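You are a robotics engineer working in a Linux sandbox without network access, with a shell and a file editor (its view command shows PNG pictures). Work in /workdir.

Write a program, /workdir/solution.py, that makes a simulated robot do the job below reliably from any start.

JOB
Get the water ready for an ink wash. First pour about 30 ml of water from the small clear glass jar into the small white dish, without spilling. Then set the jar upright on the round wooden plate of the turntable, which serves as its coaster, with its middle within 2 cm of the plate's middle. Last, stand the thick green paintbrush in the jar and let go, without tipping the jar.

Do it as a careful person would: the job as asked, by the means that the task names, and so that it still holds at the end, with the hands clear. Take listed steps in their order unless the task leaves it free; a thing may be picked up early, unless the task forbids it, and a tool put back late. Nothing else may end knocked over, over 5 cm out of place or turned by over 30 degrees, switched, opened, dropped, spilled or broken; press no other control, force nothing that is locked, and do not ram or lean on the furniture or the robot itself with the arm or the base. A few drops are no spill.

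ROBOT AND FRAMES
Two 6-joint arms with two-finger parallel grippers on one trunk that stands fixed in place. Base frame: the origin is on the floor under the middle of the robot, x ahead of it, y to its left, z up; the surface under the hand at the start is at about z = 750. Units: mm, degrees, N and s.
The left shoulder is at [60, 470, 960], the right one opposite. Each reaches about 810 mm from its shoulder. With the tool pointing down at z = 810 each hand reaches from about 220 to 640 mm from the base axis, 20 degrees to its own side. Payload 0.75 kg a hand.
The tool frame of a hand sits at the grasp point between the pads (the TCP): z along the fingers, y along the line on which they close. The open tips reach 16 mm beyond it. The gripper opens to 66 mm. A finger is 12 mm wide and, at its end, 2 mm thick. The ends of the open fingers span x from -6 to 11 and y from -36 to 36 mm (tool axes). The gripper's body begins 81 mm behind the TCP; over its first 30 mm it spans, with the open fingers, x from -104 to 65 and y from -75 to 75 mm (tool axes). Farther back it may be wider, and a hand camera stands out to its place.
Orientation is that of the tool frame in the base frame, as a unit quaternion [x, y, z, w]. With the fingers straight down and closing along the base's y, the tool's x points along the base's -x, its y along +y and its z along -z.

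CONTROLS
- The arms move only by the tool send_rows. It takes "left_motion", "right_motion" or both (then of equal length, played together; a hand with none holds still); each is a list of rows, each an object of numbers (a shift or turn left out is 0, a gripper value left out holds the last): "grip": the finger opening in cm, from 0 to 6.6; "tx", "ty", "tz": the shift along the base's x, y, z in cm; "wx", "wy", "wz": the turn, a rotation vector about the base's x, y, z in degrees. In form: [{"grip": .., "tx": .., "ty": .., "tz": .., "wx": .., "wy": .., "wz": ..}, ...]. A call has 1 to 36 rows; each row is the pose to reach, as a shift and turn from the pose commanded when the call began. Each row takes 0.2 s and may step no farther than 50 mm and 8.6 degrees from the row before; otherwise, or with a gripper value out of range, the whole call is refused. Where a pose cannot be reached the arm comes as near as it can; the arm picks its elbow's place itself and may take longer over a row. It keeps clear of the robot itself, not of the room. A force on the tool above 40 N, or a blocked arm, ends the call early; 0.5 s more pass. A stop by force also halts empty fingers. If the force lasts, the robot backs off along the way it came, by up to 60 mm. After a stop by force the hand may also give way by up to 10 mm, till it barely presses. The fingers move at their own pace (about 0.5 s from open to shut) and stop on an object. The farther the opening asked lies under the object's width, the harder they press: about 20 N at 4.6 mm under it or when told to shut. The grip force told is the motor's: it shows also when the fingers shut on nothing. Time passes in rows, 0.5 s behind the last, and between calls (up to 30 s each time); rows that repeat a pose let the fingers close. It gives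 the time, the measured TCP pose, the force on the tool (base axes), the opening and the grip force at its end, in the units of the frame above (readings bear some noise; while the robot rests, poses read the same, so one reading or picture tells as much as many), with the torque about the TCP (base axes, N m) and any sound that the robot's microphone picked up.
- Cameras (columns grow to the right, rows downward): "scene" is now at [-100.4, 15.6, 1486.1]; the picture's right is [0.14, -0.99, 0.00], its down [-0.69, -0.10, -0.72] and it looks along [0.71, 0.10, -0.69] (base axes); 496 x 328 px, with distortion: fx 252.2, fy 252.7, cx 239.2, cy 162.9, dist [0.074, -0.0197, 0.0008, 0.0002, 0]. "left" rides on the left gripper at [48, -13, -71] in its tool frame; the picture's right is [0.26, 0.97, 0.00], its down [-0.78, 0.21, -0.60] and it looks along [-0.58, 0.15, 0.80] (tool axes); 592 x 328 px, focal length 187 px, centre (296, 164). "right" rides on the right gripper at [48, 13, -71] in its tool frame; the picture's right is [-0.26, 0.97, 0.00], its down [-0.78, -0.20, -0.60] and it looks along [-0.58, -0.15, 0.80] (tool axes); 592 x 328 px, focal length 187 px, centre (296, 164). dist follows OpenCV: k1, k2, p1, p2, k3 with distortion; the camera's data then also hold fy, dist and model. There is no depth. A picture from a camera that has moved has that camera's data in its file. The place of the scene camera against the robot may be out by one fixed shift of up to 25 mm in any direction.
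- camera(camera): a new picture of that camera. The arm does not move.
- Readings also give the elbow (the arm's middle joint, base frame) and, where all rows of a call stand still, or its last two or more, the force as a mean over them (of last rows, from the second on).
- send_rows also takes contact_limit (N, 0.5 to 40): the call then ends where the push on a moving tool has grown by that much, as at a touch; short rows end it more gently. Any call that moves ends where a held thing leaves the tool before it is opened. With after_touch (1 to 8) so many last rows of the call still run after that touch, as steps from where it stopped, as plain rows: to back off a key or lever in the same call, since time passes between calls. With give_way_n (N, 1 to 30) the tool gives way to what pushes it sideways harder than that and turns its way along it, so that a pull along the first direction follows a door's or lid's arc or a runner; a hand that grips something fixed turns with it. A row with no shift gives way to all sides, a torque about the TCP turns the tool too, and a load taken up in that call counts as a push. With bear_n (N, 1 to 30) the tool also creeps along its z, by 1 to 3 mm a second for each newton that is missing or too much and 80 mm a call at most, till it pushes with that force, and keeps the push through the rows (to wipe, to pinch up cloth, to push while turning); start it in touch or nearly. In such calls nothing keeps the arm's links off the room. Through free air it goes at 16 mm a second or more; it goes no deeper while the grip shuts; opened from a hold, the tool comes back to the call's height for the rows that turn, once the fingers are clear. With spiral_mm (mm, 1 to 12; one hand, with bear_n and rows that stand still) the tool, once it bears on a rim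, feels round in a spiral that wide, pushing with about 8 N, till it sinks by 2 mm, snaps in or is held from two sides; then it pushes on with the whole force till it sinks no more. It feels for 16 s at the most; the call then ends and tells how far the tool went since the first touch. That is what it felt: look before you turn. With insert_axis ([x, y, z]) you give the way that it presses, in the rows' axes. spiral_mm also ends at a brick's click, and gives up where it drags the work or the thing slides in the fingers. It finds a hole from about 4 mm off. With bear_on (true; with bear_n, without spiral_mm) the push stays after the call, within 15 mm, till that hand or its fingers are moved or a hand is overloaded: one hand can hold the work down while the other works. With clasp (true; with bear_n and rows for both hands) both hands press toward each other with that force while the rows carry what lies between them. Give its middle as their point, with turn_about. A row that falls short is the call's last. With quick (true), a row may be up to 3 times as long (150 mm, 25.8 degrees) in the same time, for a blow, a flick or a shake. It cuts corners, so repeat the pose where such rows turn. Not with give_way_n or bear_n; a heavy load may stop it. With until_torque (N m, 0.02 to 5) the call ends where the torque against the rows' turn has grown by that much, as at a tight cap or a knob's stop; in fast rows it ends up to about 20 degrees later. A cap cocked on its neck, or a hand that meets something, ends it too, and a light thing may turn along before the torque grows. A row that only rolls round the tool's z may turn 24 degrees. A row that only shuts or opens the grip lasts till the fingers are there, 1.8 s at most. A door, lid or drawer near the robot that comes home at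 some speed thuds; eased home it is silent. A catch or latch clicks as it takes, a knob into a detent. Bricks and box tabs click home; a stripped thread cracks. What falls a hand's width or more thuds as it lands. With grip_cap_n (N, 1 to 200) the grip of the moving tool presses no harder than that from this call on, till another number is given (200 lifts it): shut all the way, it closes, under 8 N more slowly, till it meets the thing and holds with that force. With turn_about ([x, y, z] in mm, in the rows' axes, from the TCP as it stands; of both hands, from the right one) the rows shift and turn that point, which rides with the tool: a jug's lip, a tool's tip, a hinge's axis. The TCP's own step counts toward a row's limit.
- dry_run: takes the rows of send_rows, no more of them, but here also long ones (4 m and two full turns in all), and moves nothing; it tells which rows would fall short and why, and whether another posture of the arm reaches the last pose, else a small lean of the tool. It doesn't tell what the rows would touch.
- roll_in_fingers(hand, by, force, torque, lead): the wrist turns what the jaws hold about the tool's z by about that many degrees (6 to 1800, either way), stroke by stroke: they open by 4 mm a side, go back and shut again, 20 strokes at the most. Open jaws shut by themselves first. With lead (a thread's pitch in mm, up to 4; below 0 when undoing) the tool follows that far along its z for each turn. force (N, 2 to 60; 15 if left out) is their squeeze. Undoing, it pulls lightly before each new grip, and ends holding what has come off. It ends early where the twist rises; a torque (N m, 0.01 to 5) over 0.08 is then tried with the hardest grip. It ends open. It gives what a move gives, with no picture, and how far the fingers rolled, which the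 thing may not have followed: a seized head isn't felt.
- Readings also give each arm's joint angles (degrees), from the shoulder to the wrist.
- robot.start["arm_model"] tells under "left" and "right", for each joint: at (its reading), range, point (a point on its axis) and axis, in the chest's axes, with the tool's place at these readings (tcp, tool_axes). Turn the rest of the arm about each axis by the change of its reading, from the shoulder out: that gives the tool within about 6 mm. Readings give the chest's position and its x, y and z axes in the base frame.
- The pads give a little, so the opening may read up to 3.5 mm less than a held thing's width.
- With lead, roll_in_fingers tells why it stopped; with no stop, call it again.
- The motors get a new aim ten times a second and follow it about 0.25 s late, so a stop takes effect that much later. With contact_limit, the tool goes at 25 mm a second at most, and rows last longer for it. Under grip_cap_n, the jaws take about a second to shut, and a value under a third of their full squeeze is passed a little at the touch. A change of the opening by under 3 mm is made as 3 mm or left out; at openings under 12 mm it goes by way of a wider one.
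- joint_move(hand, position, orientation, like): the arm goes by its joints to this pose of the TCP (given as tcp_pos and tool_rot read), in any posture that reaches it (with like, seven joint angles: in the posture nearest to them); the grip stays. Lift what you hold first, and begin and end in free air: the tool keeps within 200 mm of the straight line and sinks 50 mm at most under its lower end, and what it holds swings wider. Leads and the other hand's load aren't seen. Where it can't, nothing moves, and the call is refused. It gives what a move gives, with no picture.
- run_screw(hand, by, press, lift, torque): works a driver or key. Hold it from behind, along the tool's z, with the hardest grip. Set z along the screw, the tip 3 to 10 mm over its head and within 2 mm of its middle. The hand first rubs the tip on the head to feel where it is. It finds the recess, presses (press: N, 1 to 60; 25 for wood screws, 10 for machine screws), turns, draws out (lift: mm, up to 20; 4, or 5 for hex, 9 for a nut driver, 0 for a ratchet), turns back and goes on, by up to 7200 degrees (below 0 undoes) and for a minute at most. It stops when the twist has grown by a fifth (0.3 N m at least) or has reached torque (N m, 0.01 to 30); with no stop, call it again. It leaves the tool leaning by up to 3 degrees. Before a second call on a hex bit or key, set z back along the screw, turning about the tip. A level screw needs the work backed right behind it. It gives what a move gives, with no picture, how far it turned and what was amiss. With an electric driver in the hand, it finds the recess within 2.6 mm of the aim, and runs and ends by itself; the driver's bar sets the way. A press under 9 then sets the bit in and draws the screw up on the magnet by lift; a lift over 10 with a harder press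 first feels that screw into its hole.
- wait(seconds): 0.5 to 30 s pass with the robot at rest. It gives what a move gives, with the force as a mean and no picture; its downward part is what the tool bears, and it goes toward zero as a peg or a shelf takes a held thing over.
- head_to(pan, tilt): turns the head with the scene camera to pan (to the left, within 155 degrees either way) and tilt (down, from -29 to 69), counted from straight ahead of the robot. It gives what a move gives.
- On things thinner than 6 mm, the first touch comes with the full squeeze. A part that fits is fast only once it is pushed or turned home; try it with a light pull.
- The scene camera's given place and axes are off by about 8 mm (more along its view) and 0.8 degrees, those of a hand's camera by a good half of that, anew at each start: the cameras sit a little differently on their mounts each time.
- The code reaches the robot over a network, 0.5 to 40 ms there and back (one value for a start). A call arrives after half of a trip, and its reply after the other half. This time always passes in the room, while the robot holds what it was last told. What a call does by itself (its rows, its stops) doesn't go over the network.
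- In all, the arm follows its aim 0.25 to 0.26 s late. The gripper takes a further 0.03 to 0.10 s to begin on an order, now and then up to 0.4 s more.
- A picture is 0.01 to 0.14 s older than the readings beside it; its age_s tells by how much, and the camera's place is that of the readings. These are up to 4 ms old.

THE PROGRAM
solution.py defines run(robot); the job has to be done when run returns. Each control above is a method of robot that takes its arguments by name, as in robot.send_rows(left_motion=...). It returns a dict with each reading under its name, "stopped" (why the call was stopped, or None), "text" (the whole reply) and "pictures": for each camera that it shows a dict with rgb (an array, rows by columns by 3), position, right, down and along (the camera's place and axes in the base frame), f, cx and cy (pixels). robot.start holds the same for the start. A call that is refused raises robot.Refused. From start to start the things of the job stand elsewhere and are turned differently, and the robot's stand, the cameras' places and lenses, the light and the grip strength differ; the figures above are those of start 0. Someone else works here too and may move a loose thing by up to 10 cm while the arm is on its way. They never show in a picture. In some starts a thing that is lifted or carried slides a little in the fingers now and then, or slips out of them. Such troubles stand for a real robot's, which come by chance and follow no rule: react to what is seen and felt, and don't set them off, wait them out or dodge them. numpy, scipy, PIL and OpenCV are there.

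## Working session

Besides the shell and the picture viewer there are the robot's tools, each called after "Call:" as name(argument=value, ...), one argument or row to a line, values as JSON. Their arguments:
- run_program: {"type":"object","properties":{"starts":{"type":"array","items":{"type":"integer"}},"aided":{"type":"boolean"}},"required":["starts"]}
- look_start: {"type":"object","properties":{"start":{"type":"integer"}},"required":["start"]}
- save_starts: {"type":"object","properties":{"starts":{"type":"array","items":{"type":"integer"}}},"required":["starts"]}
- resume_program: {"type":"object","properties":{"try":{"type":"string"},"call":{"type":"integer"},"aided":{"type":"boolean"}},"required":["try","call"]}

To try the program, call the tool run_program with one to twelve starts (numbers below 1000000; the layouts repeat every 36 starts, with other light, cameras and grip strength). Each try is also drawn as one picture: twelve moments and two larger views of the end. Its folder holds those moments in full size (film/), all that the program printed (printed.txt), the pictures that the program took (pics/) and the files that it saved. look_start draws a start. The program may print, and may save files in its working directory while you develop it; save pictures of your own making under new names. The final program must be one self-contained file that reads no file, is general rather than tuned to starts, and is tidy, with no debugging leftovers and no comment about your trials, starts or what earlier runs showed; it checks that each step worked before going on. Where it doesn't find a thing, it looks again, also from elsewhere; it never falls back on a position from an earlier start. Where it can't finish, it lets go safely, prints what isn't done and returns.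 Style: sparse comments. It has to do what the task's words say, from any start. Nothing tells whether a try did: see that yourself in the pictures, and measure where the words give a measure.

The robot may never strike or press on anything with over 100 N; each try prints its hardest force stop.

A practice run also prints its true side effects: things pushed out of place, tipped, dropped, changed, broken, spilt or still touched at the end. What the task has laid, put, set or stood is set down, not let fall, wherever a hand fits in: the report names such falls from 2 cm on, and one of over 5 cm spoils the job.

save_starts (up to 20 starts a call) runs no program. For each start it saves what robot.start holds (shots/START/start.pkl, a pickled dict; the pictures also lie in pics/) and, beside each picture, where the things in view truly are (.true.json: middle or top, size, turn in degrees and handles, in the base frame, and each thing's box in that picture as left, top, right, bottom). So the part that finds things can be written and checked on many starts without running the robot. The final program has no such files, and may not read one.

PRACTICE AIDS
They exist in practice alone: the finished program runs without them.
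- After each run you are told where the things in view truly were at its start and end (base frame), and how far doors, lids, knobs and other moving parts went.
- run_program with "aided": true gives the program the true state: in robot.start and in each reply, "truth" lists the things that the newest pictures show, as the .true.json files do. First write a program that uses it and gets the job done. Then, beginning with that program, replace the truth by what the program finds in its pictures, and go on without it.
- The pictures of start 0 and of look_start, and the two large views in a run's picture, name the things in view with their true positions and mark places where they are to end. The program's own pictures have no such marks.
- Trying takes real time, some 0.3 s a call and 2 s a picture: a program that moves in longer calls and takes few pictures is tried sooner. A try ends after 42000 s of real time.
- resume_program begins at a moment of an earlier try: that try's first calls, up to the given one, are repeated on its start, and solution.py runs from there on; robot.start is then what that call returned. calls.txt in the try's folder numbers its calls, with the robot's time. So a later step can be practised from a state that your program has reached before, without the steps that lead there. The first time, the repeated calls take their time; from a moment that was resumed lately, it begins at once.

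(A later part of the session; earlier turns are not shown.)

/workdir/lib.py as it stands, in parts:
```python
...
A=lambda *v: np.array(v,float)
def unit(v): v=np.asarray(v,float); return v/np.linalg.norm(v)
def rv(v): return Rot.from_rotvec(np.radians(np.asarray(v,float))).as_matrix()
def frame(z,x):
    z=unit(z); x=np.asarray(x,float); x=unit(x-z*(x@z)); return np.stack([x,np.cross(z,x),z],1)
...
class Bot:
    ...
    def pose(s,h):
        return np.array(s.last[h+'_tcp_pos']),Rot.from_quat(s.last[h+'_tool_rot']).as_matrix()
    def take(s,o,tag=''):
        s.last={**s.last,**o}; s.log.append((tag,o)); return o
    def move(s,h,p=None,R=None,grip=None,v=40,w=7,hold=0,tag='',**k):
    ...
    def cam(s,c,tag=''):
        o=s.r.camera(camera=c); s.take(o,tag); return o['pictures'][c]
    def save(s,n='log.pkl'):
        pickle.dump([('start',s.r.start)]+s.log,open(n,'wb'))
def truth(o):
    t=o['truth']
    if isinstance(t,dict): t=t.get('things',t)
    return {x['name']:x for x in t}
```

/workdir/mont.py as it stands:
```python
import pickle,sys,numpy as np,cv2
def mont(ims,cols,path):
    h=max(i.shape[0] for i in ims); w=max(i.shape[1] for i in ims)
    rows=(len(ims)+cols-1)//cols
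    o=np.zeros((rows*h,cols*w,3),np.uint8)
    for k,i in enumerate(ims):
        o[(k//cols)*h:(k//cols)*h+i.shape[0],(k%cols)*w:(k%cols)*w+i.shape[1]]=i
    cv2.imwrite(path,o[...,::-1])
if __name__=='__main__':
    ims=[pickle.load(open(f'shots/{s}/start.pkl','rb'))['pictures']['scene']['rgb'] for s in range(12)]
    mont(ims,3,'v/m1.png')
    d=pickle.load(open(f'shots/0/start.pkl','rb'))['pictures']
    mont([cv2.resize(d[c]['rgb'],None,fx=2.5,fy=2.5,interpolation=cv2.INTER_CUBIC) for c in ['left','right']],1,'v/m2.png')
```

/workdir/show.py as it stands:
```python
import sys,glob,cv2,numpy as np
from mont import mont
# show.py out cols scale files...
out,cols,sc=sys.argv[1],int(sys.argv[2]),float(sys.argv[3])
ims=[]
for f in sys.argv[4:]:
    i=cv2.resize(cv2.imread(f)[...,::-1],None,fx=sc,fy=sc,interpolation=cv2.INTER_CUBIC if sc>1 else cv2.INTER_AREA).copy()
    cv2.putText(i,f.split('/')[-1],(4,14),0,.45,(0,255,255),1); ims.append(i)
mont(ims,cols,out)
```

View /workdir/v/a.png

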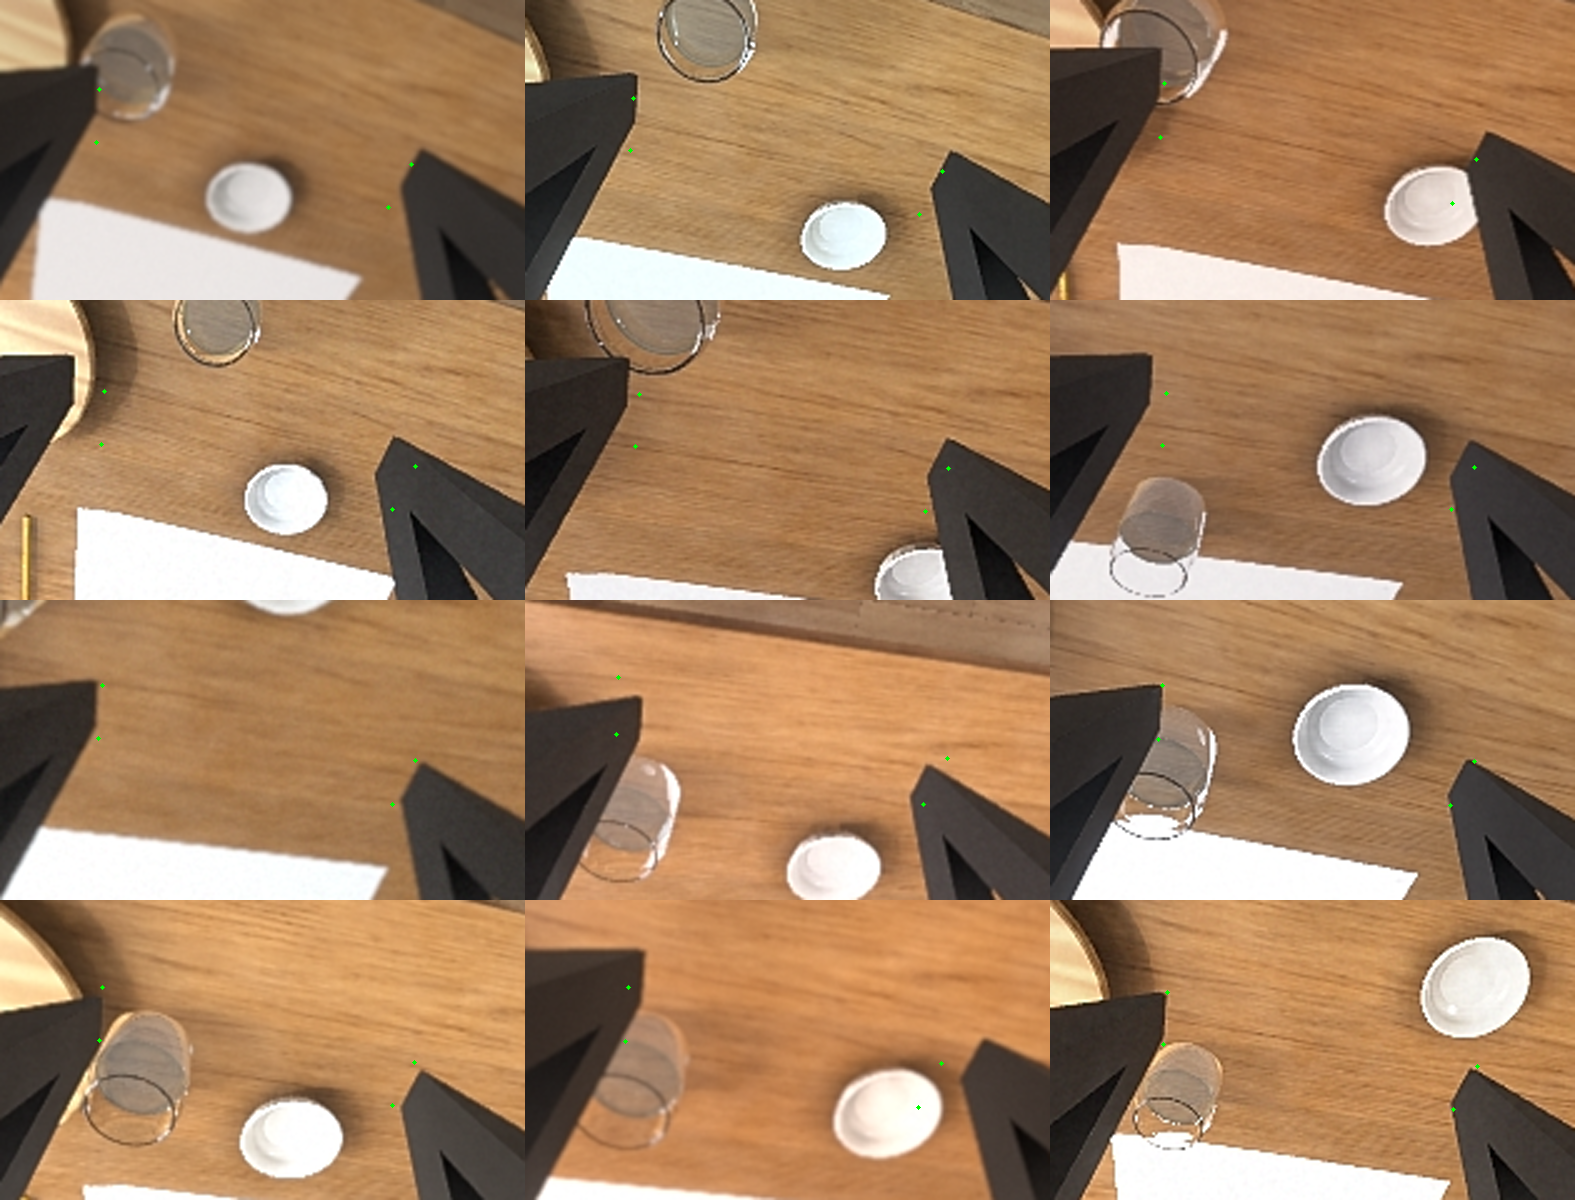

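```bash
cd /workdir; cat > ex2.py <<'E'
def run(robot):
    b=Bot(robot)
    jar=A(446,110,838)
    try:
        o=b.move('right',[350,-330,1050],tag='away')
        d=unit([jar[0]-60,jar[1]-470,0]); Z=A(0,0,1); l=np.cross(Z,d)
        al=np.radians(25)
        R=frame(d*np.sin(al)-Z*np.cos(al),-d)
        g=jar-l*29
        b.move('left',g+Z*90,R,tag='above');b.cam('left')
        b.move('left',g+Z*35,R,grip=30,tag='above2');b.cam('left')
        b.move('left',g+Z*4,R,v=8,tag='in');b.cam('left')
        b.move('right',[430,-20,870],frame([.1,1,-.9],[0,-1,-1]),tag='rlook');b.cam('right')
        b.move('left',grip=0,hold=3,tag='shut');b.cam('left');b.cam('right')
        b.move('left',b.pose('left')[0]+Z*50,v=8,tag='lift');b.cam('left');b.cam('right')
        print(truth(b.last)['water jar'])
    finally:
        b.save()
E
cat lib.py ex2.py > solution.py
```

```text
(no output)
```

Call:
run_program(
  starts=[0],
  aided=true,
)

```text
start 0: the program ran to its end; ended at 13 s after 15 calls; force stops 0; side effects: water jar is still touched; picture: runs/004_start0/film.png
truly, at the start (base frame, mm): water jar middle [446.0, 110.0, 794.0], turned -104.0 degrees; mixing dish middle [560.0, 257.0, 765.0], turned -76.0 degrees; turntable top [470.0, -50.0, 795.0], turned -90.0 degrees; ink brush middle [470.0, -200.0, 756.0], turned -90.0 degrees; turntable plate middle [470.0, -50.0, 788.0], turned to -0.0 degrees (shut 0.0, open 360.0)
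truly, at the end (base frame, mm): water jar middle [444.0, 120.0, 822.0], turned -104.0 degrees; mixing dish middle [560.0, 257.0, 765.0], turned -76.0 degrees; ink brush middle [470.0, -200.0, 756.0], turned -90.0 degrees; turntable plate middle [470.0, -50.0, 788.0], turned to -0.0 degrees (shut 0.0, open 360.0); graphite pencil middle [766.0, -23.0, 754.0], turned -2.0 degrees; dip pen middle [765.0, -77.0, 754.0], turned 95.0 degrees; ink brush middle [775.0, -134.0, 754.0], turned -95.0 degrees; ruler middle [760.0, -205.0, 751.0], turned 2.0 degrees; drawing sheet middle [800.0, 246.0, 750.0], its own corners [[652.0, 451.0, 750.0], [650.0, 40.0, 758.0], [948.0, 40.0, 754.0], [948.0, 460.0, 754.0]], 100% lying open
truly, parts that move: turntable plate turns from 0 (shut) to 360 (open) degrees: -0 at the start, -0 to -0 on the way, -0 at the end
away right t 1.7 [351.7, -326.0, 1050.2] err [1.7 4.  0.2] F [13.0, 7.4, 2.8] w 66.0 0.1 [26.2, -5.8, 0.0, 98.6, 0.1, 88.1, 26.1] None []
above left t 3.8 [424.0, 91.4, 934.5] err [-2.2  2.6  6.5] F [1.6, -2.8, 5.7] w 66.0 0.1 [46.5, 20.2, 0.0, 90.5, -1.2, 44.1, 4.1] None []
above2 left t 4.8 [426.1, 89.8, 872.3] err [-0.1  1.  -0.7] F [2.0, -1.8, 4.8] w 29.9 0.1 [46.5, 25.8, 0.0, 94.5, -2.0, 34.6, 4.8] None []
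in left t 6.1 [427.4, 87.2, 840.7] err [ 1.2 -1.6 -1.3] F [1.9, -2.1, 5.2] w 29.9 0.1 [46.8, 29.4, 0.0, 95.1, -3.2, 30.6, 5.8] None []
rlook right t 9.6 [426.5, -27.2, 872.2] err [-3.5 -7.2  2.2] F [-11.3, -7.9, 3.4] w 66.0 0.1 [39.7, 33.5, 0.0, 91.5, 65.1, 36.0, -97.3] None []
shut left t 11.2 [425.1, 86.4, 838.6] err [-1.3 -1.6  0. ] F [-0.7, -0.5, 5.9] w 7.4 19.4 [47.1, 29.5, 0.0, 95.4, -3.3, 30.3, 6.4] None []
lift left t 13.1 [420.2, 93.0, 858.8] err [ -4.9   6.6 -29.8] F [0.4, -0.7, -12.4] w 5.3 19.6 [47.0, 27.4, 0.0, 93.6, -2.9, 37.4, 5.8] None []
{'name': 'water jar', 'centre': [444.0, 120.0, 822.0], 'size': [70.0, 70.0, 88.0], 'yaw': -104.0, 'tilt': 15, 'foot_top_z': [768.0, 877.0]}
```

```bash
cd /workdir; python3 show.py v/a.png 2 1.5 $(ls runs/004_start0/pics/*.png | grep -v /000)
```

```text
(no output)
```

View /workdir/v/a.png

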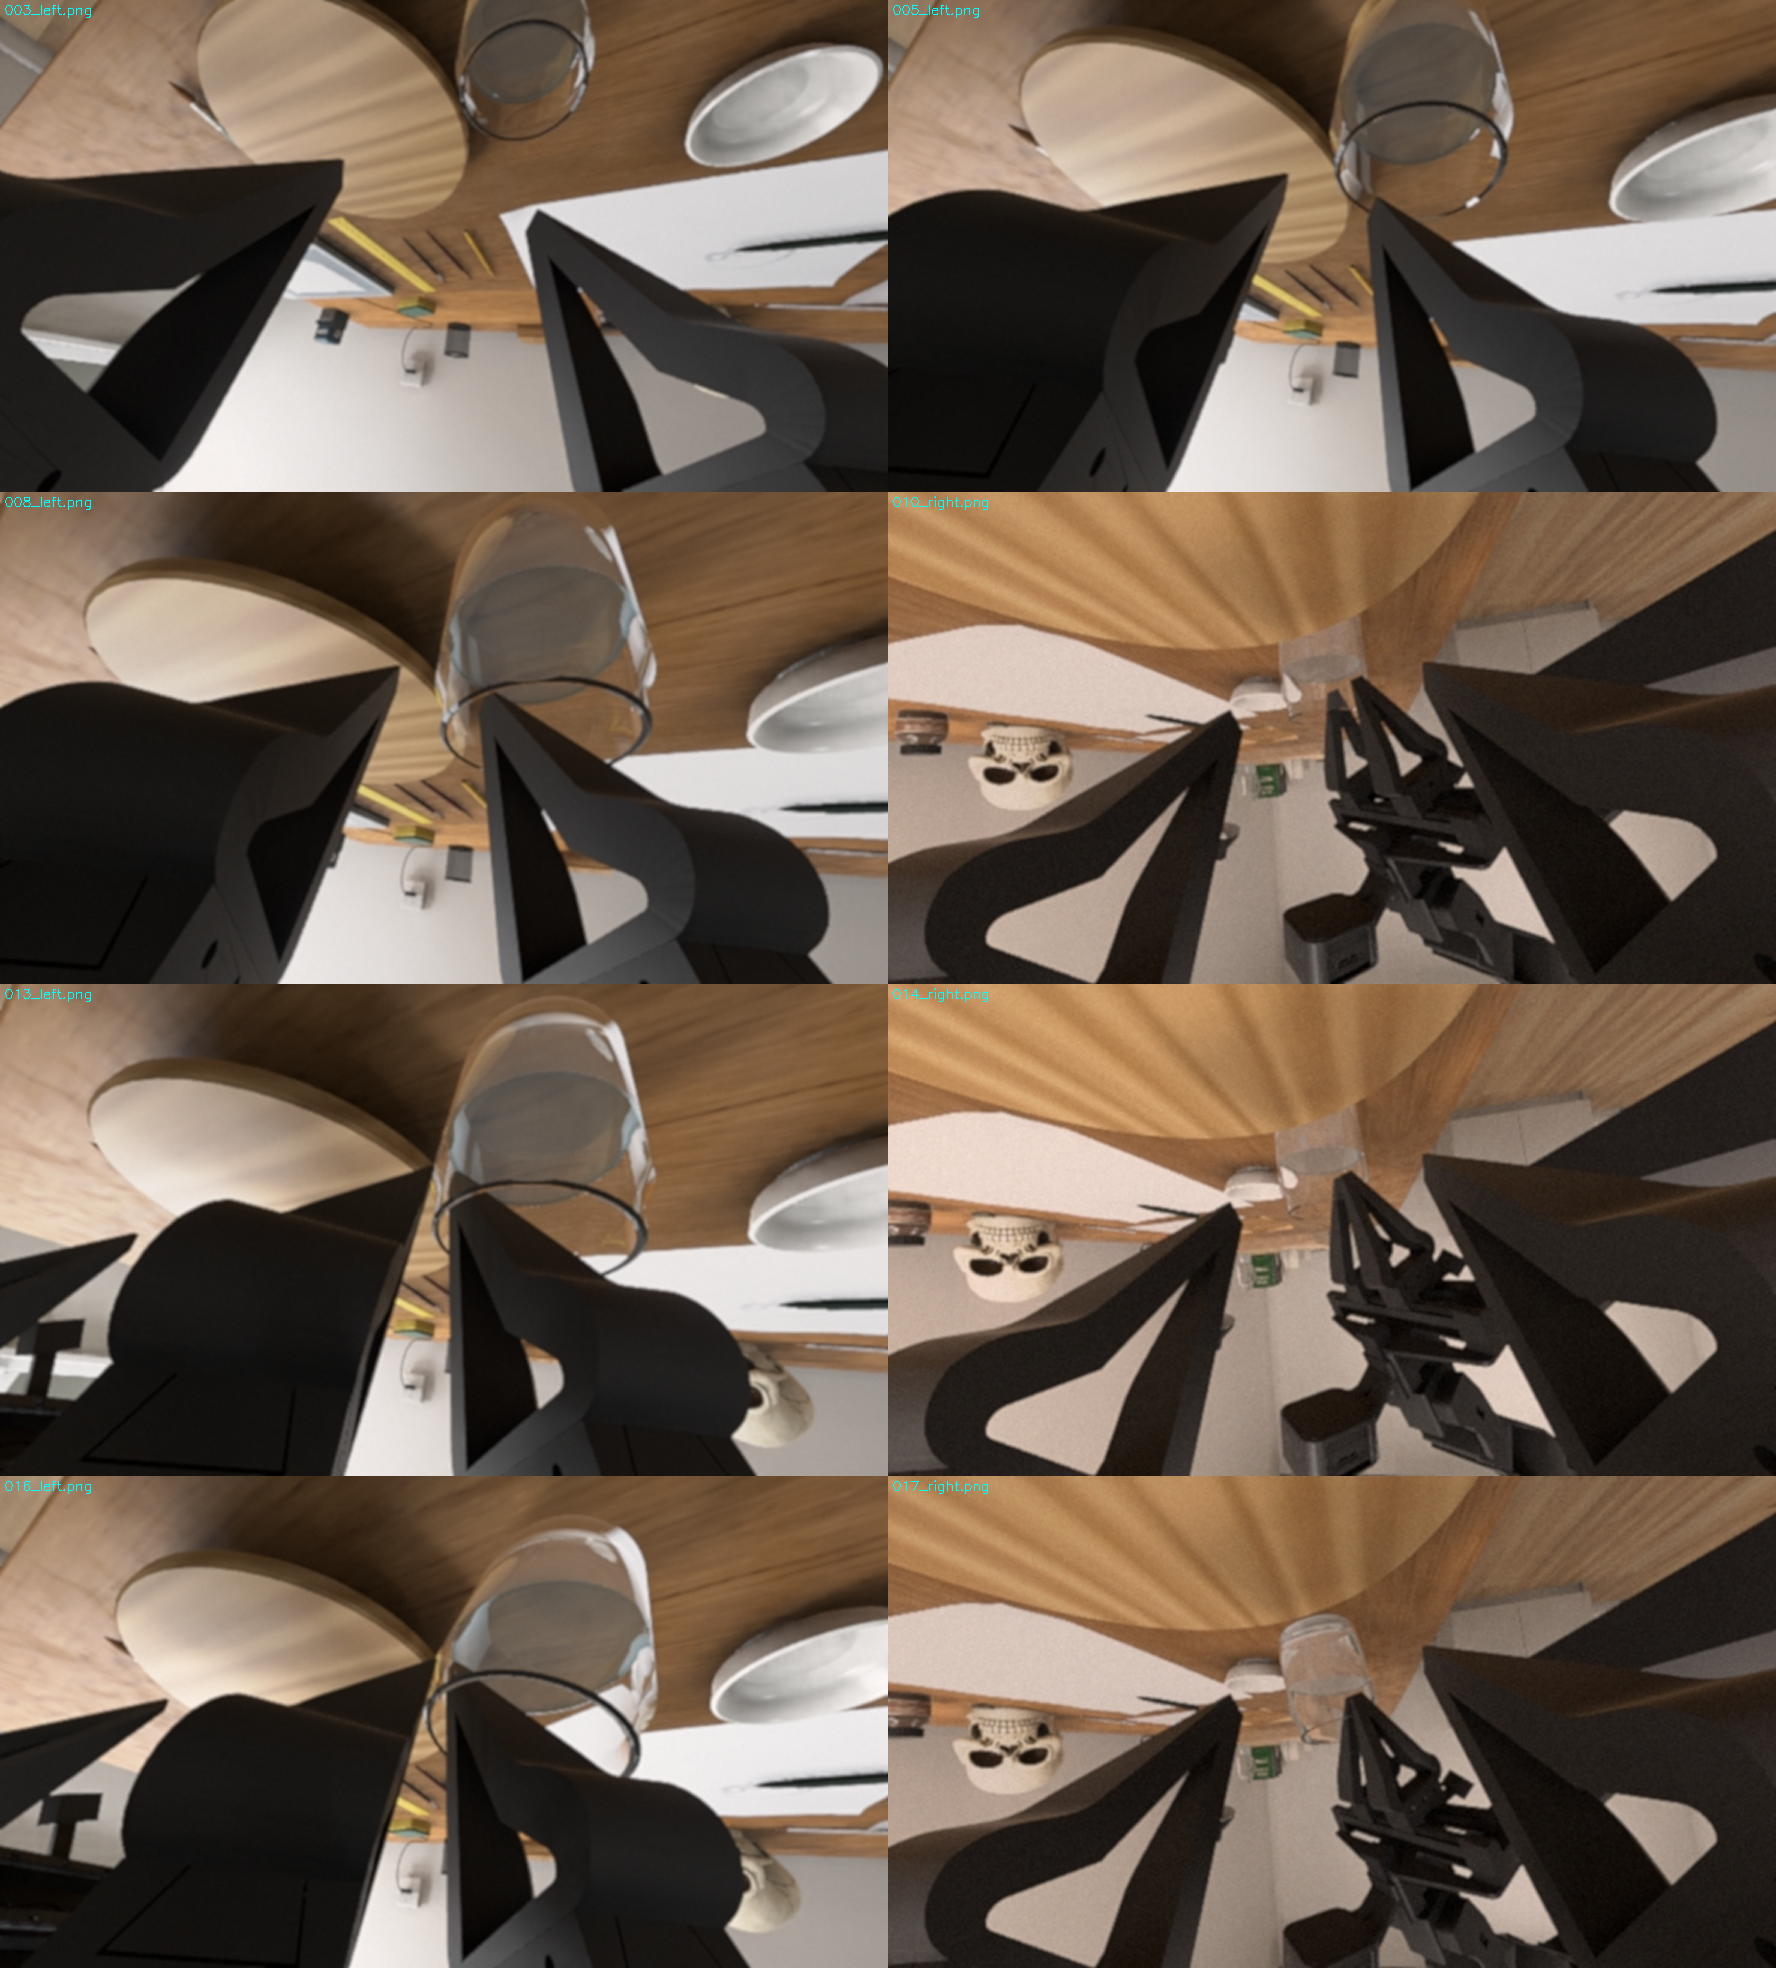

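```bash
cd /workdir; cat runs/004_start0/calls.txt | tail -5; cat >> lib.py <<'E'
def goto(b,h,p,R=None,tol=3,n=4,**k):
    for i in range(n):
        b.move(h,p,R,**k)
        q,S=b.pose(h)
        if np.linalg.norm(q-p)<tol and (R is None or np.degrees(Rot.from_matrix(R@S.T).magnitude())<.5): break
E
cat > ex3.py <<'E'
def run(robot):
    b=Bot(robot)
    dish=A(560,257,779); Z=A(0,0,1)
    try:
        p,R=b.pose('left')
        d=unit([446-60,110-470,0]); l=np.cross(Z,d)
        up=rv(d*15)@Z
        print('up',up)
        lip=A(444,120,822)+44*up+29*(rv(d*15)@l)
        off=R.T@(lip-p); print('lip in tool',off)
        goto(b,'left',p+Z*50,R,n=1,v=15)
        b.move('right',[480,50,900],frame([.3,1,-.9],[0,-1,-1]),tag='rlook')
        d2=unit([dish[0]-60,dish[1]-470,0]); l2=np.cross(Z,d2)
        Y=rv(Z*np.degrees(np.arcsin(np.cross(d,d2)[2])))
        for th,h in [(0,110),(15,110),(35,95),(50,75),(55,70),(58,65),(60,65),(62,60),(64,60),(66,60),(68,60),(70,55),(72,55),(74,55)]:
            S=rv(-d2*th)@Y@R
            goto(b,'left',dish+Z*h-l2*12-S@off,S,v=20,w=3,n=2,tag=f'th{th}')
            o=b.take(robot.wait(seconds=2),'wait')
            extra=[x for x in o['text'].split('\n') if not x.startswith(('left','right','chest','head','time'))]
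            print(extra)
            b.cam('left',f'th{th}'); print(th,truth(b.last).get('water jar'))
            if th in(50,70,74): b.cam('right')
        S=rv(-d2*15)@Y@R
        goto(b,'left',dish+Z*110-l2*40-S@off,S,v=20,w=4,n=2,tag='back');b.cam('left')
    finally:
        b.save()
E
cat lib.py ex3.py > solution.py
```

```text
11 11.2 s camera
12 11.2 s camera
13 13.1 s send_rows
14 13.1 s camera
15 13.1 s camera
```

Call:
resume_program(
  try="runs/004_start0",
  call=15,
  aided=true,
)

```text
start 0: the program ran to its end; ended at 74 s after 55 calls; force stops 0; side effects: spilled 10 ml or g; water jar is still touched; something was spilt; picture: runs/005_start0/film.png
truly, at the start (base frame, mm): water jar middle [446.0, 110.0, 794.0], turned -104.0 degrees; mixing dish middle [560.0, 257.0, 765.0], turned -76.0 degrees; turntable top [470.0, -50.0, 795.0], turned -90.0 degrees; ink brush middle [470.0, -200.0, 756.0], turned -90.0 degrees; turntable plate middle [470.0, -50.0, 788.0], turned to -0.0 degrees (shut 0.0, open 360.0)
truly, at the end (base frame, mm): water jar middle [536.0, 192.0, 846.0], turned -85.0 degrees; mixing dish middle [565.0, 265.0, 765.0], turned -79.0 degrees; turntable top [470.0, -50.0, 795.0], turned -90.0 degrees; ink brush middle [470.0, -200.0, 756.0], turned -90.0 degrees; turntable plate middle [470.0, -50.0, 788.0], turned to -0.0 degrees (shut 0.0, open 360.0); drawing sheet middle [800.0, 246.0, 750.0], its own corners [[652.0, 451.0, 750.0], [650.0, 40.0, 758.0], [948.0, 40.0, 754.0], [948.0, 460.0, 754.0]], 100% lying open; graphite pencil middle [766.0, -23.0, 754.0], turned -2.0 degrees; dip pen middle [765.0, -77.0, 754.0], turned 95.0 degrees; drawing pen middle [797.0, 375.0, 756.0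], turned -173.0 degrees; ink brush middle [775.0, -134.0, 754.0], turned -95.0 degrees; pen cap middle [790.0, 434.0, 758.0], turned -173.0 degrees; ruler middle [760.0, -205.0, 751.0], turned 2.0 degrees
truly, parts that move: turntable plate turns from 0 (shut) to 360 (open) degrees: -0 at the start, -0 to -0 on the way, -0 at the end
 1.4] w 5.3 19.5 [9.9, 40.2, 0.0, 85.4, 71.9, 65.3, -40.8] None []
[]
60 {'name': 'water jar', 'centre': [527.0, 197.0, 827.0], 'size': [70.0, 70.0, 88.0], 'yaw': -76.0, 'tilt': 45, 'foot_top_z': [762.0, 892.0]}
th62 left t 47.8 [540.6, 212.4, 878.4] err [-1.4  0.5 -0.9] F [-16.8, 2.0, 1.7] w 5.3 19.9 [9.3, 41.5, 0.0, 85.0, 73.4, 67.0, -41.7] None []
[]
62 {'name': 'water jar', 'centre': [527.0, 198.0, 824.0], 'size': [70.0, 70.0, 88.0], 'yaw': -75.0, 'tilt': 47, 'foot_top_z': [759.0, 889.0]}
th64 left t 51.0 [542.1, 212.6, 880.5] err [-0.5 -0.6 -0.1] F [-16.0, 2.3, 2.6] w 5.3 19.7 [9.0, 42.0, 0.0, 84.8, 75.1, 68.0, -42.3] None []
[]
64 {'name': 'water jar', 'centre': [528.0, 196.0, 827.0], 'size': [70.0, 70.0, 88.0], 'yaw': -74.0, 'tilt': 49, 'foot_top_z': [762.0, 892.0]}
th66 left t 54.4 [542.1, 214.4, 881.4] err [-1.1 -0.2 -0.4] F [-15.9, 1.7, 1.2] w 5.3 20.2 [8.4, 42.8, 0.0, 84.4, 76.4, 69.9, -42.7] None []
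[]
66 {'name': 'water jar', 'centre': [526.0, 196.0, 828.0], 'size': [70.0, 70.0, 88.0], 'yaw': -73.0, 'tilt': 51, 'foot_top_z': [763.0, 893.0]}
th68 left t 57.6 [543.0, 216.5, 882.7] err [-0.8  0.5 -0.2] F [-18.0, 1.3, 2.4] w 5.3 20.0 [7.9, 43.4, 0.0, 84.3, 77.8, 71.2, -42.8] None []
[]
68 {'name': 'water jar', 'centre': [527.0, 196.0, 830.0], 'size': [70.0, 70.0, 88.0], 'yaw': -72.0, 'tilt': 53, 'foot_top_z': [765.0, 895.0]}
th70 left t 60.9 [543.6, 217.0, 878.6] err [-0.8 -0.4 -0.4] F [-17.6, 1.3, 3.3] w 5.3 20.4 [7.5, 44.9, 0.0, 83.6, 79.2, 72.8, -43.4] None []
[]
70 {'name': 'water jar', 'centre': [526.0, 195.0, 827.0], 'size': [70.0, 70.0, 88.0], 'yaw': -71.0, 'tilt': 55, 'foot_top_z': [762.0, 891.0]}
th72 left t 64.1 [545.1, 218.5, 879.4] err [ 0.1 -0.4 -0.7] F [-16.7, 1.3, 3.3] w 5.3 20.1 [7.1, 45.5, 0.0, 83.4, 80.5, 73.8, -43.8] None []
[]
72 {'name': 'water jar', 'centre': [528.0, 195.0, 828.0], 'size': [70.0, 70.0, 88.0], 'yaw': -69.0, 'tilt': 56, 'foot_top_z': [764.0, 893.0]}
th74 left t 67.3 [545.1, 220.0, 880.8] err [-0.5 -0.4 -0.2] F [-18.9, 0.6, 4.4] w 5.3 20.1 [6.7, 46.5, 0.0, 82.8, 81.6, 75.8, -43.6] None []
[]
74 {'name': 'water jar', 'centre': [526.0, 195.0, 830.0], 'size': [70.0, 70.0, 88.0], 'yaw': -68.0, 'tilt': 59, 'foot_top_z': [767.0, 894.0]}
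back left t 73.4 [520.7, 174.8, 865.5] err [ -3.4   5.1 -24.3] F [1.9, 0.1, -11.4] w 5.3 19.9 [27.9, 32.4, 0.0, 83.9, 18.6, 45.7, -4.1] None []
back left t 74.3 [528.0, 169.1, 892.4] err [ 3.9 -0.6  2.6] F [11.3, -5.4, -8.1] w 5.3 19.6 [28.7, 29.7, 0.0, 83.8, 16.5, 43.7, -1.4] None []
```

```bash
cd /workdir; cut -c1-230 runs/005_start0/printed.txt | head -50; ls runs/005_start0/pics/*.png | wc -l;  python3 show.py v/a.png 3 1.0 $(ls runs/005_start0/pics/*.png | tail -18)
```

```text
up [-0.17652706 -0.18927624  0.96592583]
lip in tool [ -3.65951769  52.83280634 -12.49173433]
 left t 14.4 [423.1, 90.9, 908.8] err [ 2.9 -1.9  0.1] F [0.0, -0.4, -13.1] w 5.3 20.3 [46.9, 23.7, 0.0, 89.2, -2.4, 45.7, 5.1] None []
rlook right t 15.6 [485.4, 43.5, 896.1] err [ 5.4 -6.5 -3.9] F [-13.7, -18.9, 1.8] w 66.0 0.1 [44.1, 44.0, 0.0, 66.9, 43.7, 31.8, -70.7] None []
th0 left t 17.9 [528.0, 188.5, 893.7] err [-7.7 -8.5 18. ] F [-16.2, 9.8, -1.9] w 5.3 20.0 [32.2, 27.8, 0.0, 86.0, -4.7, 43.1, 8.6] None []
th0 left t 19.0 [535.5, 196.4, 876.5] err [-0.2 -0.6  0.8] F [-16.8, 8.9, -2.3] w 5.3 20.5 [31.1, 30.4, 0.0, 84.6, -4.7, 43.5, 10.6] None []
[]
0 {'name': 'water jar', 'centre': [549.0, 229.0, 840.0], 'size': [70.0, 70.0, 88.0], 'yaw': -84.0, 'tilt': 15, 'foot_top_z': [786.0, 895.0]}
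th15 left t 23.0 [535.5, 195.1, 877.5] err [  0.5  -0.4 -12.3] F [6.8, -3.6, -5.3] w 5.3 20.2 [25.7, 30.6, 0.0, 84.8, 17.3, 44.1, -4.3] None []
th15 left t 23.7 [534.5, 195.1, 881.4] err [-0.5 -0.4 -8.4] F [19.6, -10.3, -7.1] w 5.3 19.8 [25.5, 30.1, 0.0, 85.1, 18.3, 44.3, -5.5] None []
[]
15 {'name': 'water jar', 'centre': [540.0, 219.0, 837.0], 'size': [70.0, 70.0, 88.0], 'yaw': -85.0, 'tilt': 2, 'foot_top_z': [791.0, 883.0]}
th35 left t 28.1 [539.1, 198.6, 907.4] err [ 2.7 -0.1 14. ] F [8.8, -3.3, -1.8] w 5.3 19.6 [17.9, 29.9, 0.0, 86.3, 46.5, 50.0, -24.7] None []
th35 left t 28.8 [537.1, 198.5, 903.4] err [ 0.7 -0.2 10. ] F [-6.6, 0.5, -0.6] w 5.3 20.3 [17.8, 30.3, 0.0, 86.3, 46.9, 50.6, -25.5] None []
[]
35 {'name': 'water jar', 'centre': [535.0, 206.0, 848.0], 'size': [70.0, 70.0, 88.0], 'yaw': -84.0, 'tilt': 20, 'foot_top_z': [790.0, 906.0]}
th50 left t 33.1 [537.8, 205.7, 883.3] err [-1.3  0.8 -2.6] F [-10.2, 1.6, 0.7] w 5.3 19.8 [12.9, 36.1, 0.0, 86.6, 63.2, 58.0, -36.6] None []
th50 left t 33.8 [537.1, 205.3, 883.7] err [-2.   0.4 -2.2] F [-16.3, 2.1, 0.0] w 5.3 20.0 [12.8, 36.3, 0.0, 86.5, 63.4, 58.6, -36.8] None []
[]
50 {'name': 'water jar', 'centre': [528.0, 200.0, 828.0], 'size': [70.0, 70.0, 88.0], 'yaw': -80.0, 'tilt': 35, 'foot_top_z': [765.0, 892.0]}
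th55 left t 37.2 [540.6, 207.4, 884.9] err [ 0.4 -0.2  0.3] F [-16.6, 2.7, 0.8] w 5.3 19.8 [11.4, 38.1, 0.0, 85.5, 67.5, 61.9, -38.3] None []
[]
55 {'name': 'water jar', 'centre': [530.0, 199.0, 830.0], 'size': [70.0, 70.0, 88.0], 'yaw': -78.0, 'tilt': 40, 'foot_top_z': [765.0, 894.0]}
th58 left t 40.6 [542.6, 208.0, 885.6] err [ 1.6 -1.4  3.9] F [2.2, -1.6, 2.1] w 5.3 20.4 [10.6, 39.0, 0.0, 85.7, 70.9, 63.2, -40.6] None []
th58 left t 41.4 [540.0, 208.6, 880.9] err [-1.  -0.8 -0.8] F [-4.6, -0.3, 2.2] w 5.3 20.1 [10.5, 39.7, 0.0, 85.7, 70.9, 64.0, -40.8] None []
[]
58 {'name': 'water jar', 'centre': [527.0, 197.0, 825.0], 'size': [70.0, 70.0, 88.0], 'yaw': -77.0, 'tilt': 43, 'foot_top_z': [760.0, 890.0]}
th60 left t 44.6 [540.5, 210.7, 881.2] err [-1.   0.1 -1.8] F [-15.0, 1.6, 1.4] w 5.3 19.5 [9.9, 40.2, 0.0, 85.4, 71.9, 65.3, -40.8] None []
[]
60 {'name': 'water jar', 'centre': [527.0, 197.0, 827.0], 'size': [70.0, 70.0, 88.0], 'yaw': -76.0, 'tilt': 45, 'foot_top_z': [762.0, 892.0]}
th62 left t 47.8 [540.6, 212.4, 878.4] err [-1.4  0.5 -0.9] F [-16.8, 2.0, 1.7] w 5.3 19.9 [9.3, 41.5, 0.0, 85.0, 73.4, 67.0, -41.7] None []
[]
62 {'name': 'water jar', 'centre': [527.0, 198.0, 824.0], 'size': [70.0, 70.0, 88.0], 'yaw': -75.0, 'tilt': 47, 'foot_top_z': [759.0, 889.0]}
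th64 left t 51.0 [542.1, 212.6, 880.5] err [-0.5 -0.6 -0.1] F [-16.0, 2.3, 2.6] w 5.3 19.7 [9.0, 42.0, 0.0, 84.8, 75.1, 68.0, -42.3] None []
[]
64 {'name': 'water jar', 'centre': [528.0, 196.0, 827.0], 'size': [70.0, 70.0, 88.0], 'yaw': -74.0, 'tilt': 49, 'foot_top_z': [762.0, 892.0]}
th66 left t 54.4 [542.1, 214.4, 881.4] err [-1.1 -0.2 -0.4] F [-15.9, 1.7, 1.2] w 5.3 20.2 [8.4, 42.8, 0.0, 84.4, 76.4, 69.9, -42.7] None []
[]
66 {'name': 'water jar', 'centre': [526.0, 196.0, 828.0], 'size': [70.0, 70.0, 88.0], 'yaw': -73.0, 'tilt': 51, 'foot_top_z': [763.0, 893.0]}
th68 left t 57.6 [543.0, 216.5, 882.7] err [-0.8  0.5 -0.2] F [-18.0, 1.3, 2.4] w 5.3 20.0 [7.9, 43.4, 0.0, 84.3, 77.8, 71.2, -42.8] None []
[]
68 {'name': 'water jar', 'centre': [527.0, 196.0, 830.0], 'size': [70.0, 70.0, 88.0], 'yaw': -72.0, 'tilt': 53, 'foot_top_z': [765.0, 895.0]}
th70 left t 60.9 [543.6, 217.0, 878.6] err [-0.8 -0.4 -0.4] F [-17.6, 1.3, 3.3] w 5.3 20.4 [7.5, 44.9, 0.0, 83.6, 79.2, 72.8, -43.4] None []
[]
70 {'name': 'water jar', 'centre': [526.0, 195.0, 827.0], 'size': [70.0, 70.0, 88.0], 'yaw': -71.0, 'tilt': 55, 'foot_top_z': [762.0, 891.0]}
th72 left t 64.1 [545.1, 218.5, 879.4] err [ 0.1 -0.4 -0.7] F [-16.7, 1.3, 3.3] w 5.3 20.1 [7.1, 45.5, 0.0, 83.4, 80.5, 73.8, -43.8] None []
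[]
72 {'name': 'water jar', 'centre': [528.0, 195.0, 828.0], 'size': [70.0, 70.0, 88.0], 'yaw': -69.0, 'tilt': 56, 'foot_top_z': [764.0, 893.0]}
th74 left t 67.3 [545.1, 220.0, 880.8] err [-0.5 -0.4 -0.2] F [-18.9, 0.6, 4.4] w 5.3 20.1 [6.7, 46.5, 0.0, 82.8, 81.6, 75.8, -43.6] None []
[]
19
```

View /workdir/v/a.png

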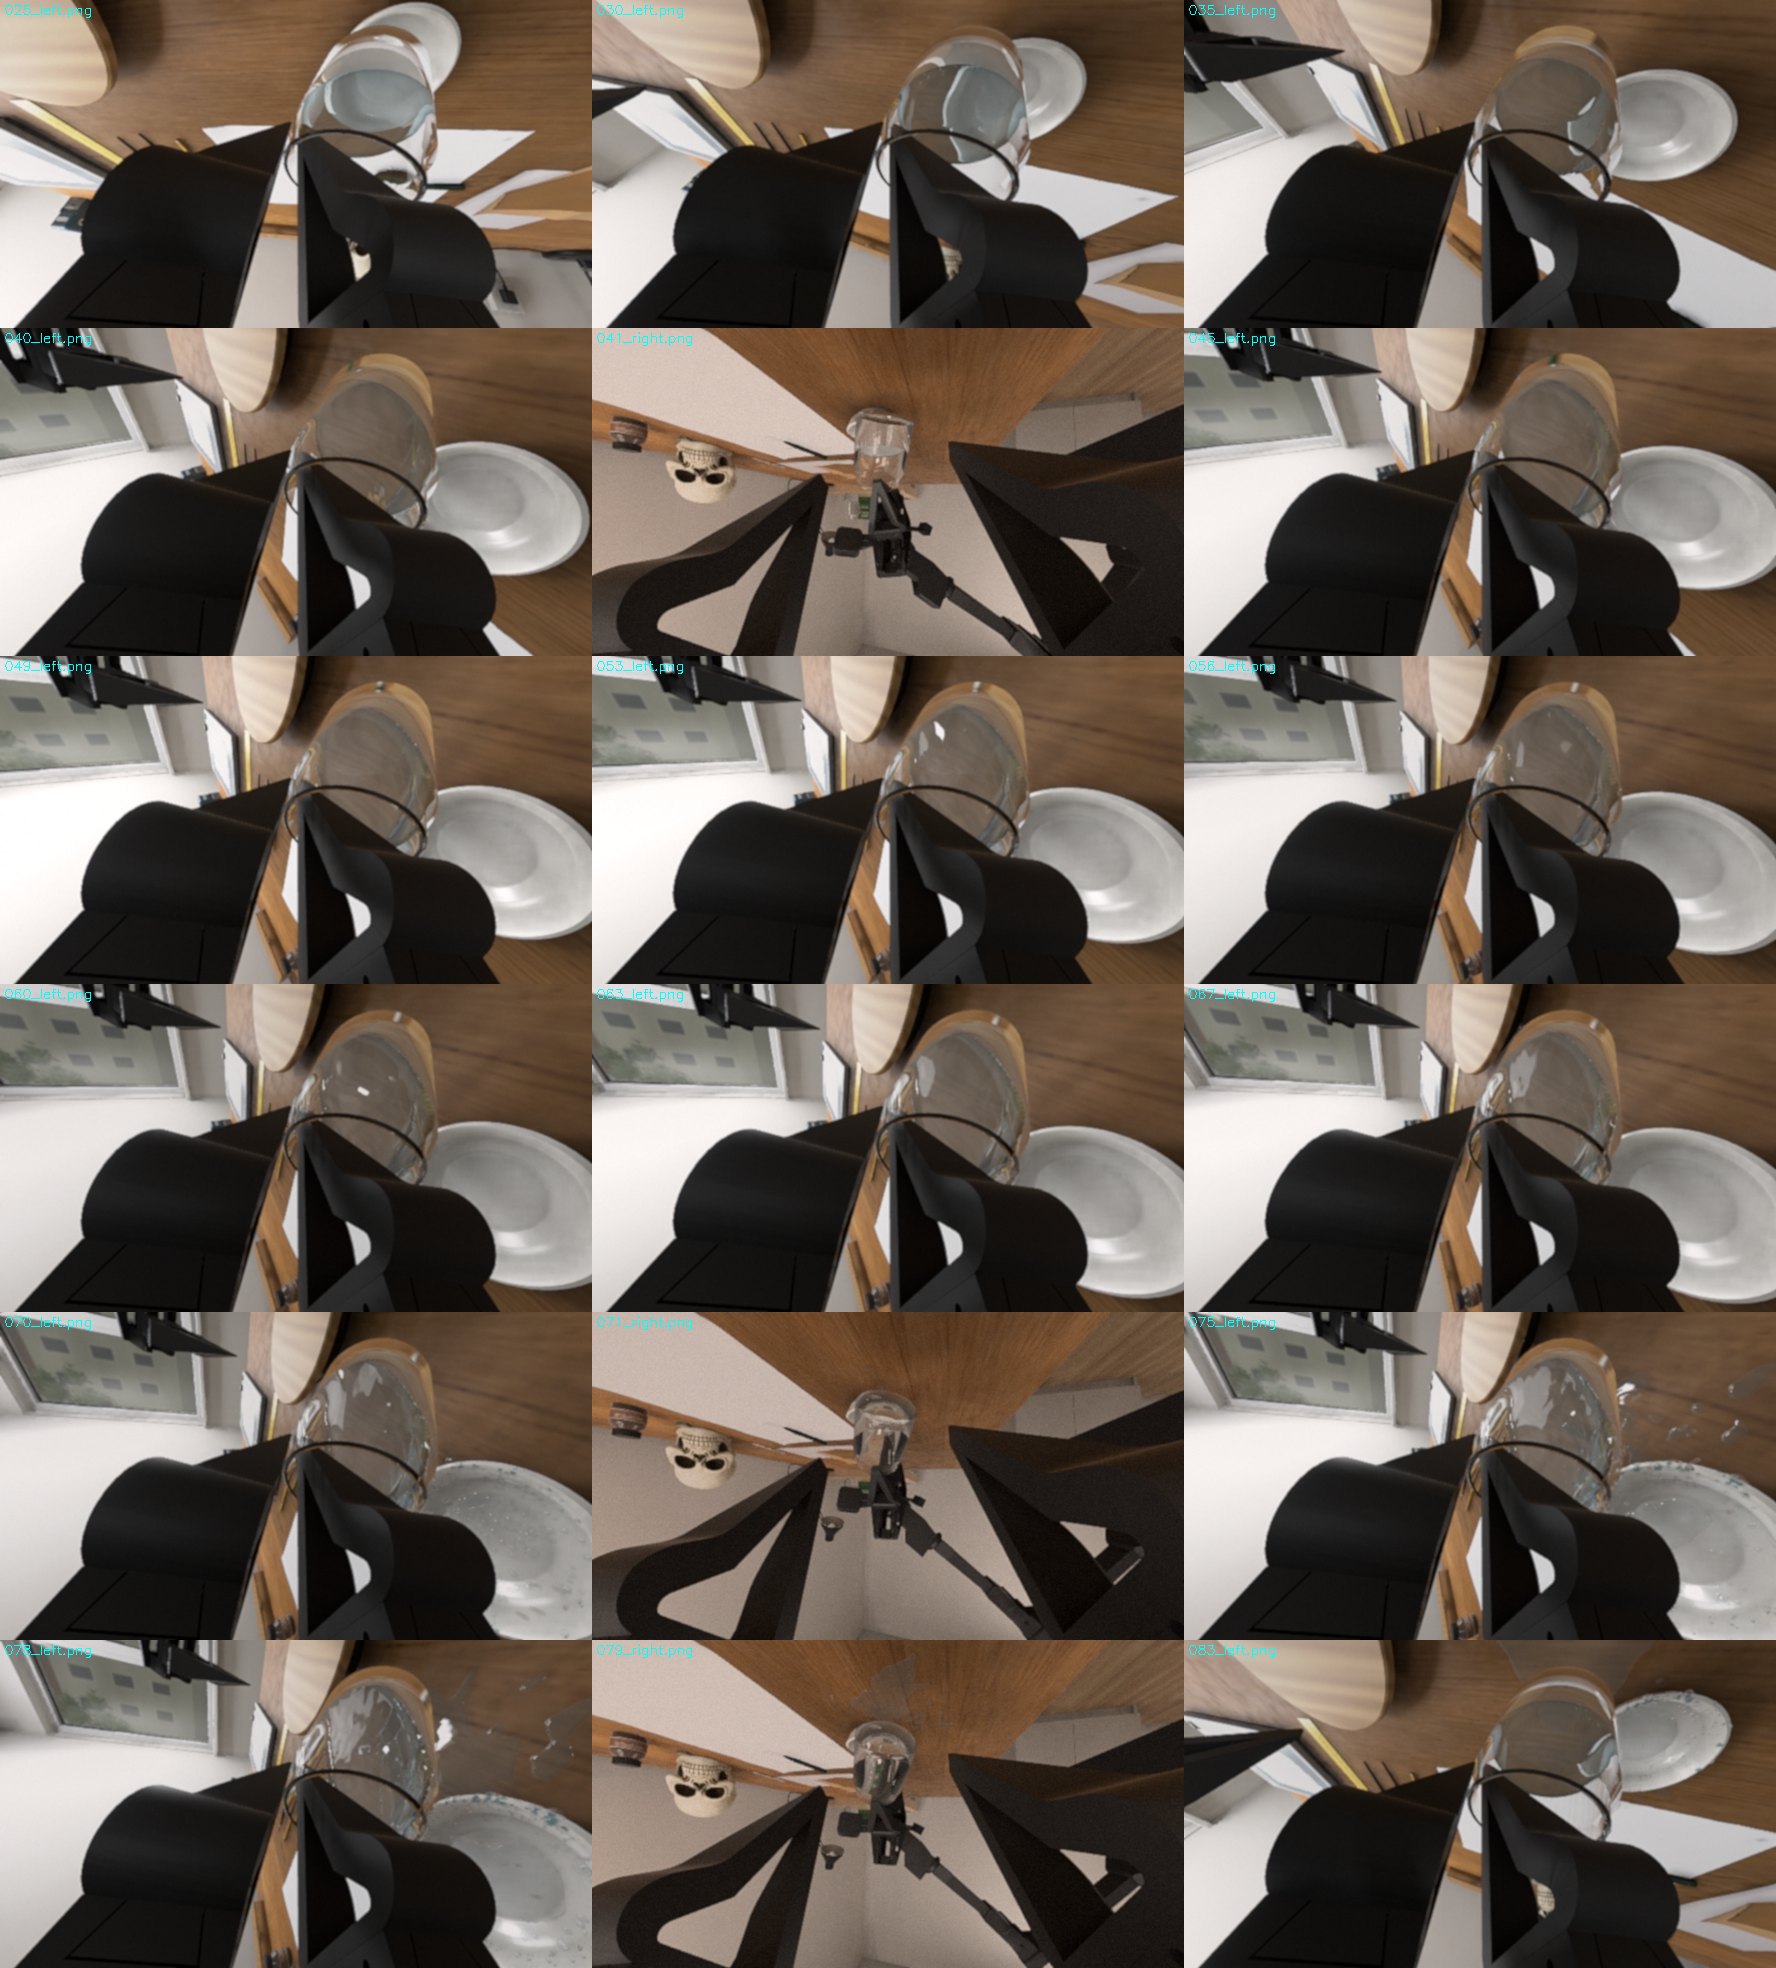

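```bash
cd /workdir; cat > crop.py <<'E'
import sys,cv2
from mont import mont
out,cols,sc=sys.argv[1],int(sys.argv[2]),float(sys.argv[3]); x0,y0,x1,y1=map(int,sys.argv[4].split(','))
ims=[]
for f in sys.argv[5:]:
    i=cv2.resize(cv2.imread(f)[y0:y1,x0:x1,::-1],None,fx=sc,fy=sc,interpolation=cv2.INTER_CUBIC).copy()
    cv2.putText(i,f.split('/')[-1],(4,14),0,.45,(0,255,255),1); ims.append(i)
mont(ims,cols,out)
E
P=runs/005_start0/pics; python3 crop.py v/a.png 2 2.7 270,0,592,328 $P/067_left.png $P/070_left.png $P/075_left.png $P/078_left.png; python3 crop.py v/b.png 2 5 210,0,380,170 $P/071_right.png $P/079_right.png
```

```text
(no output)
```

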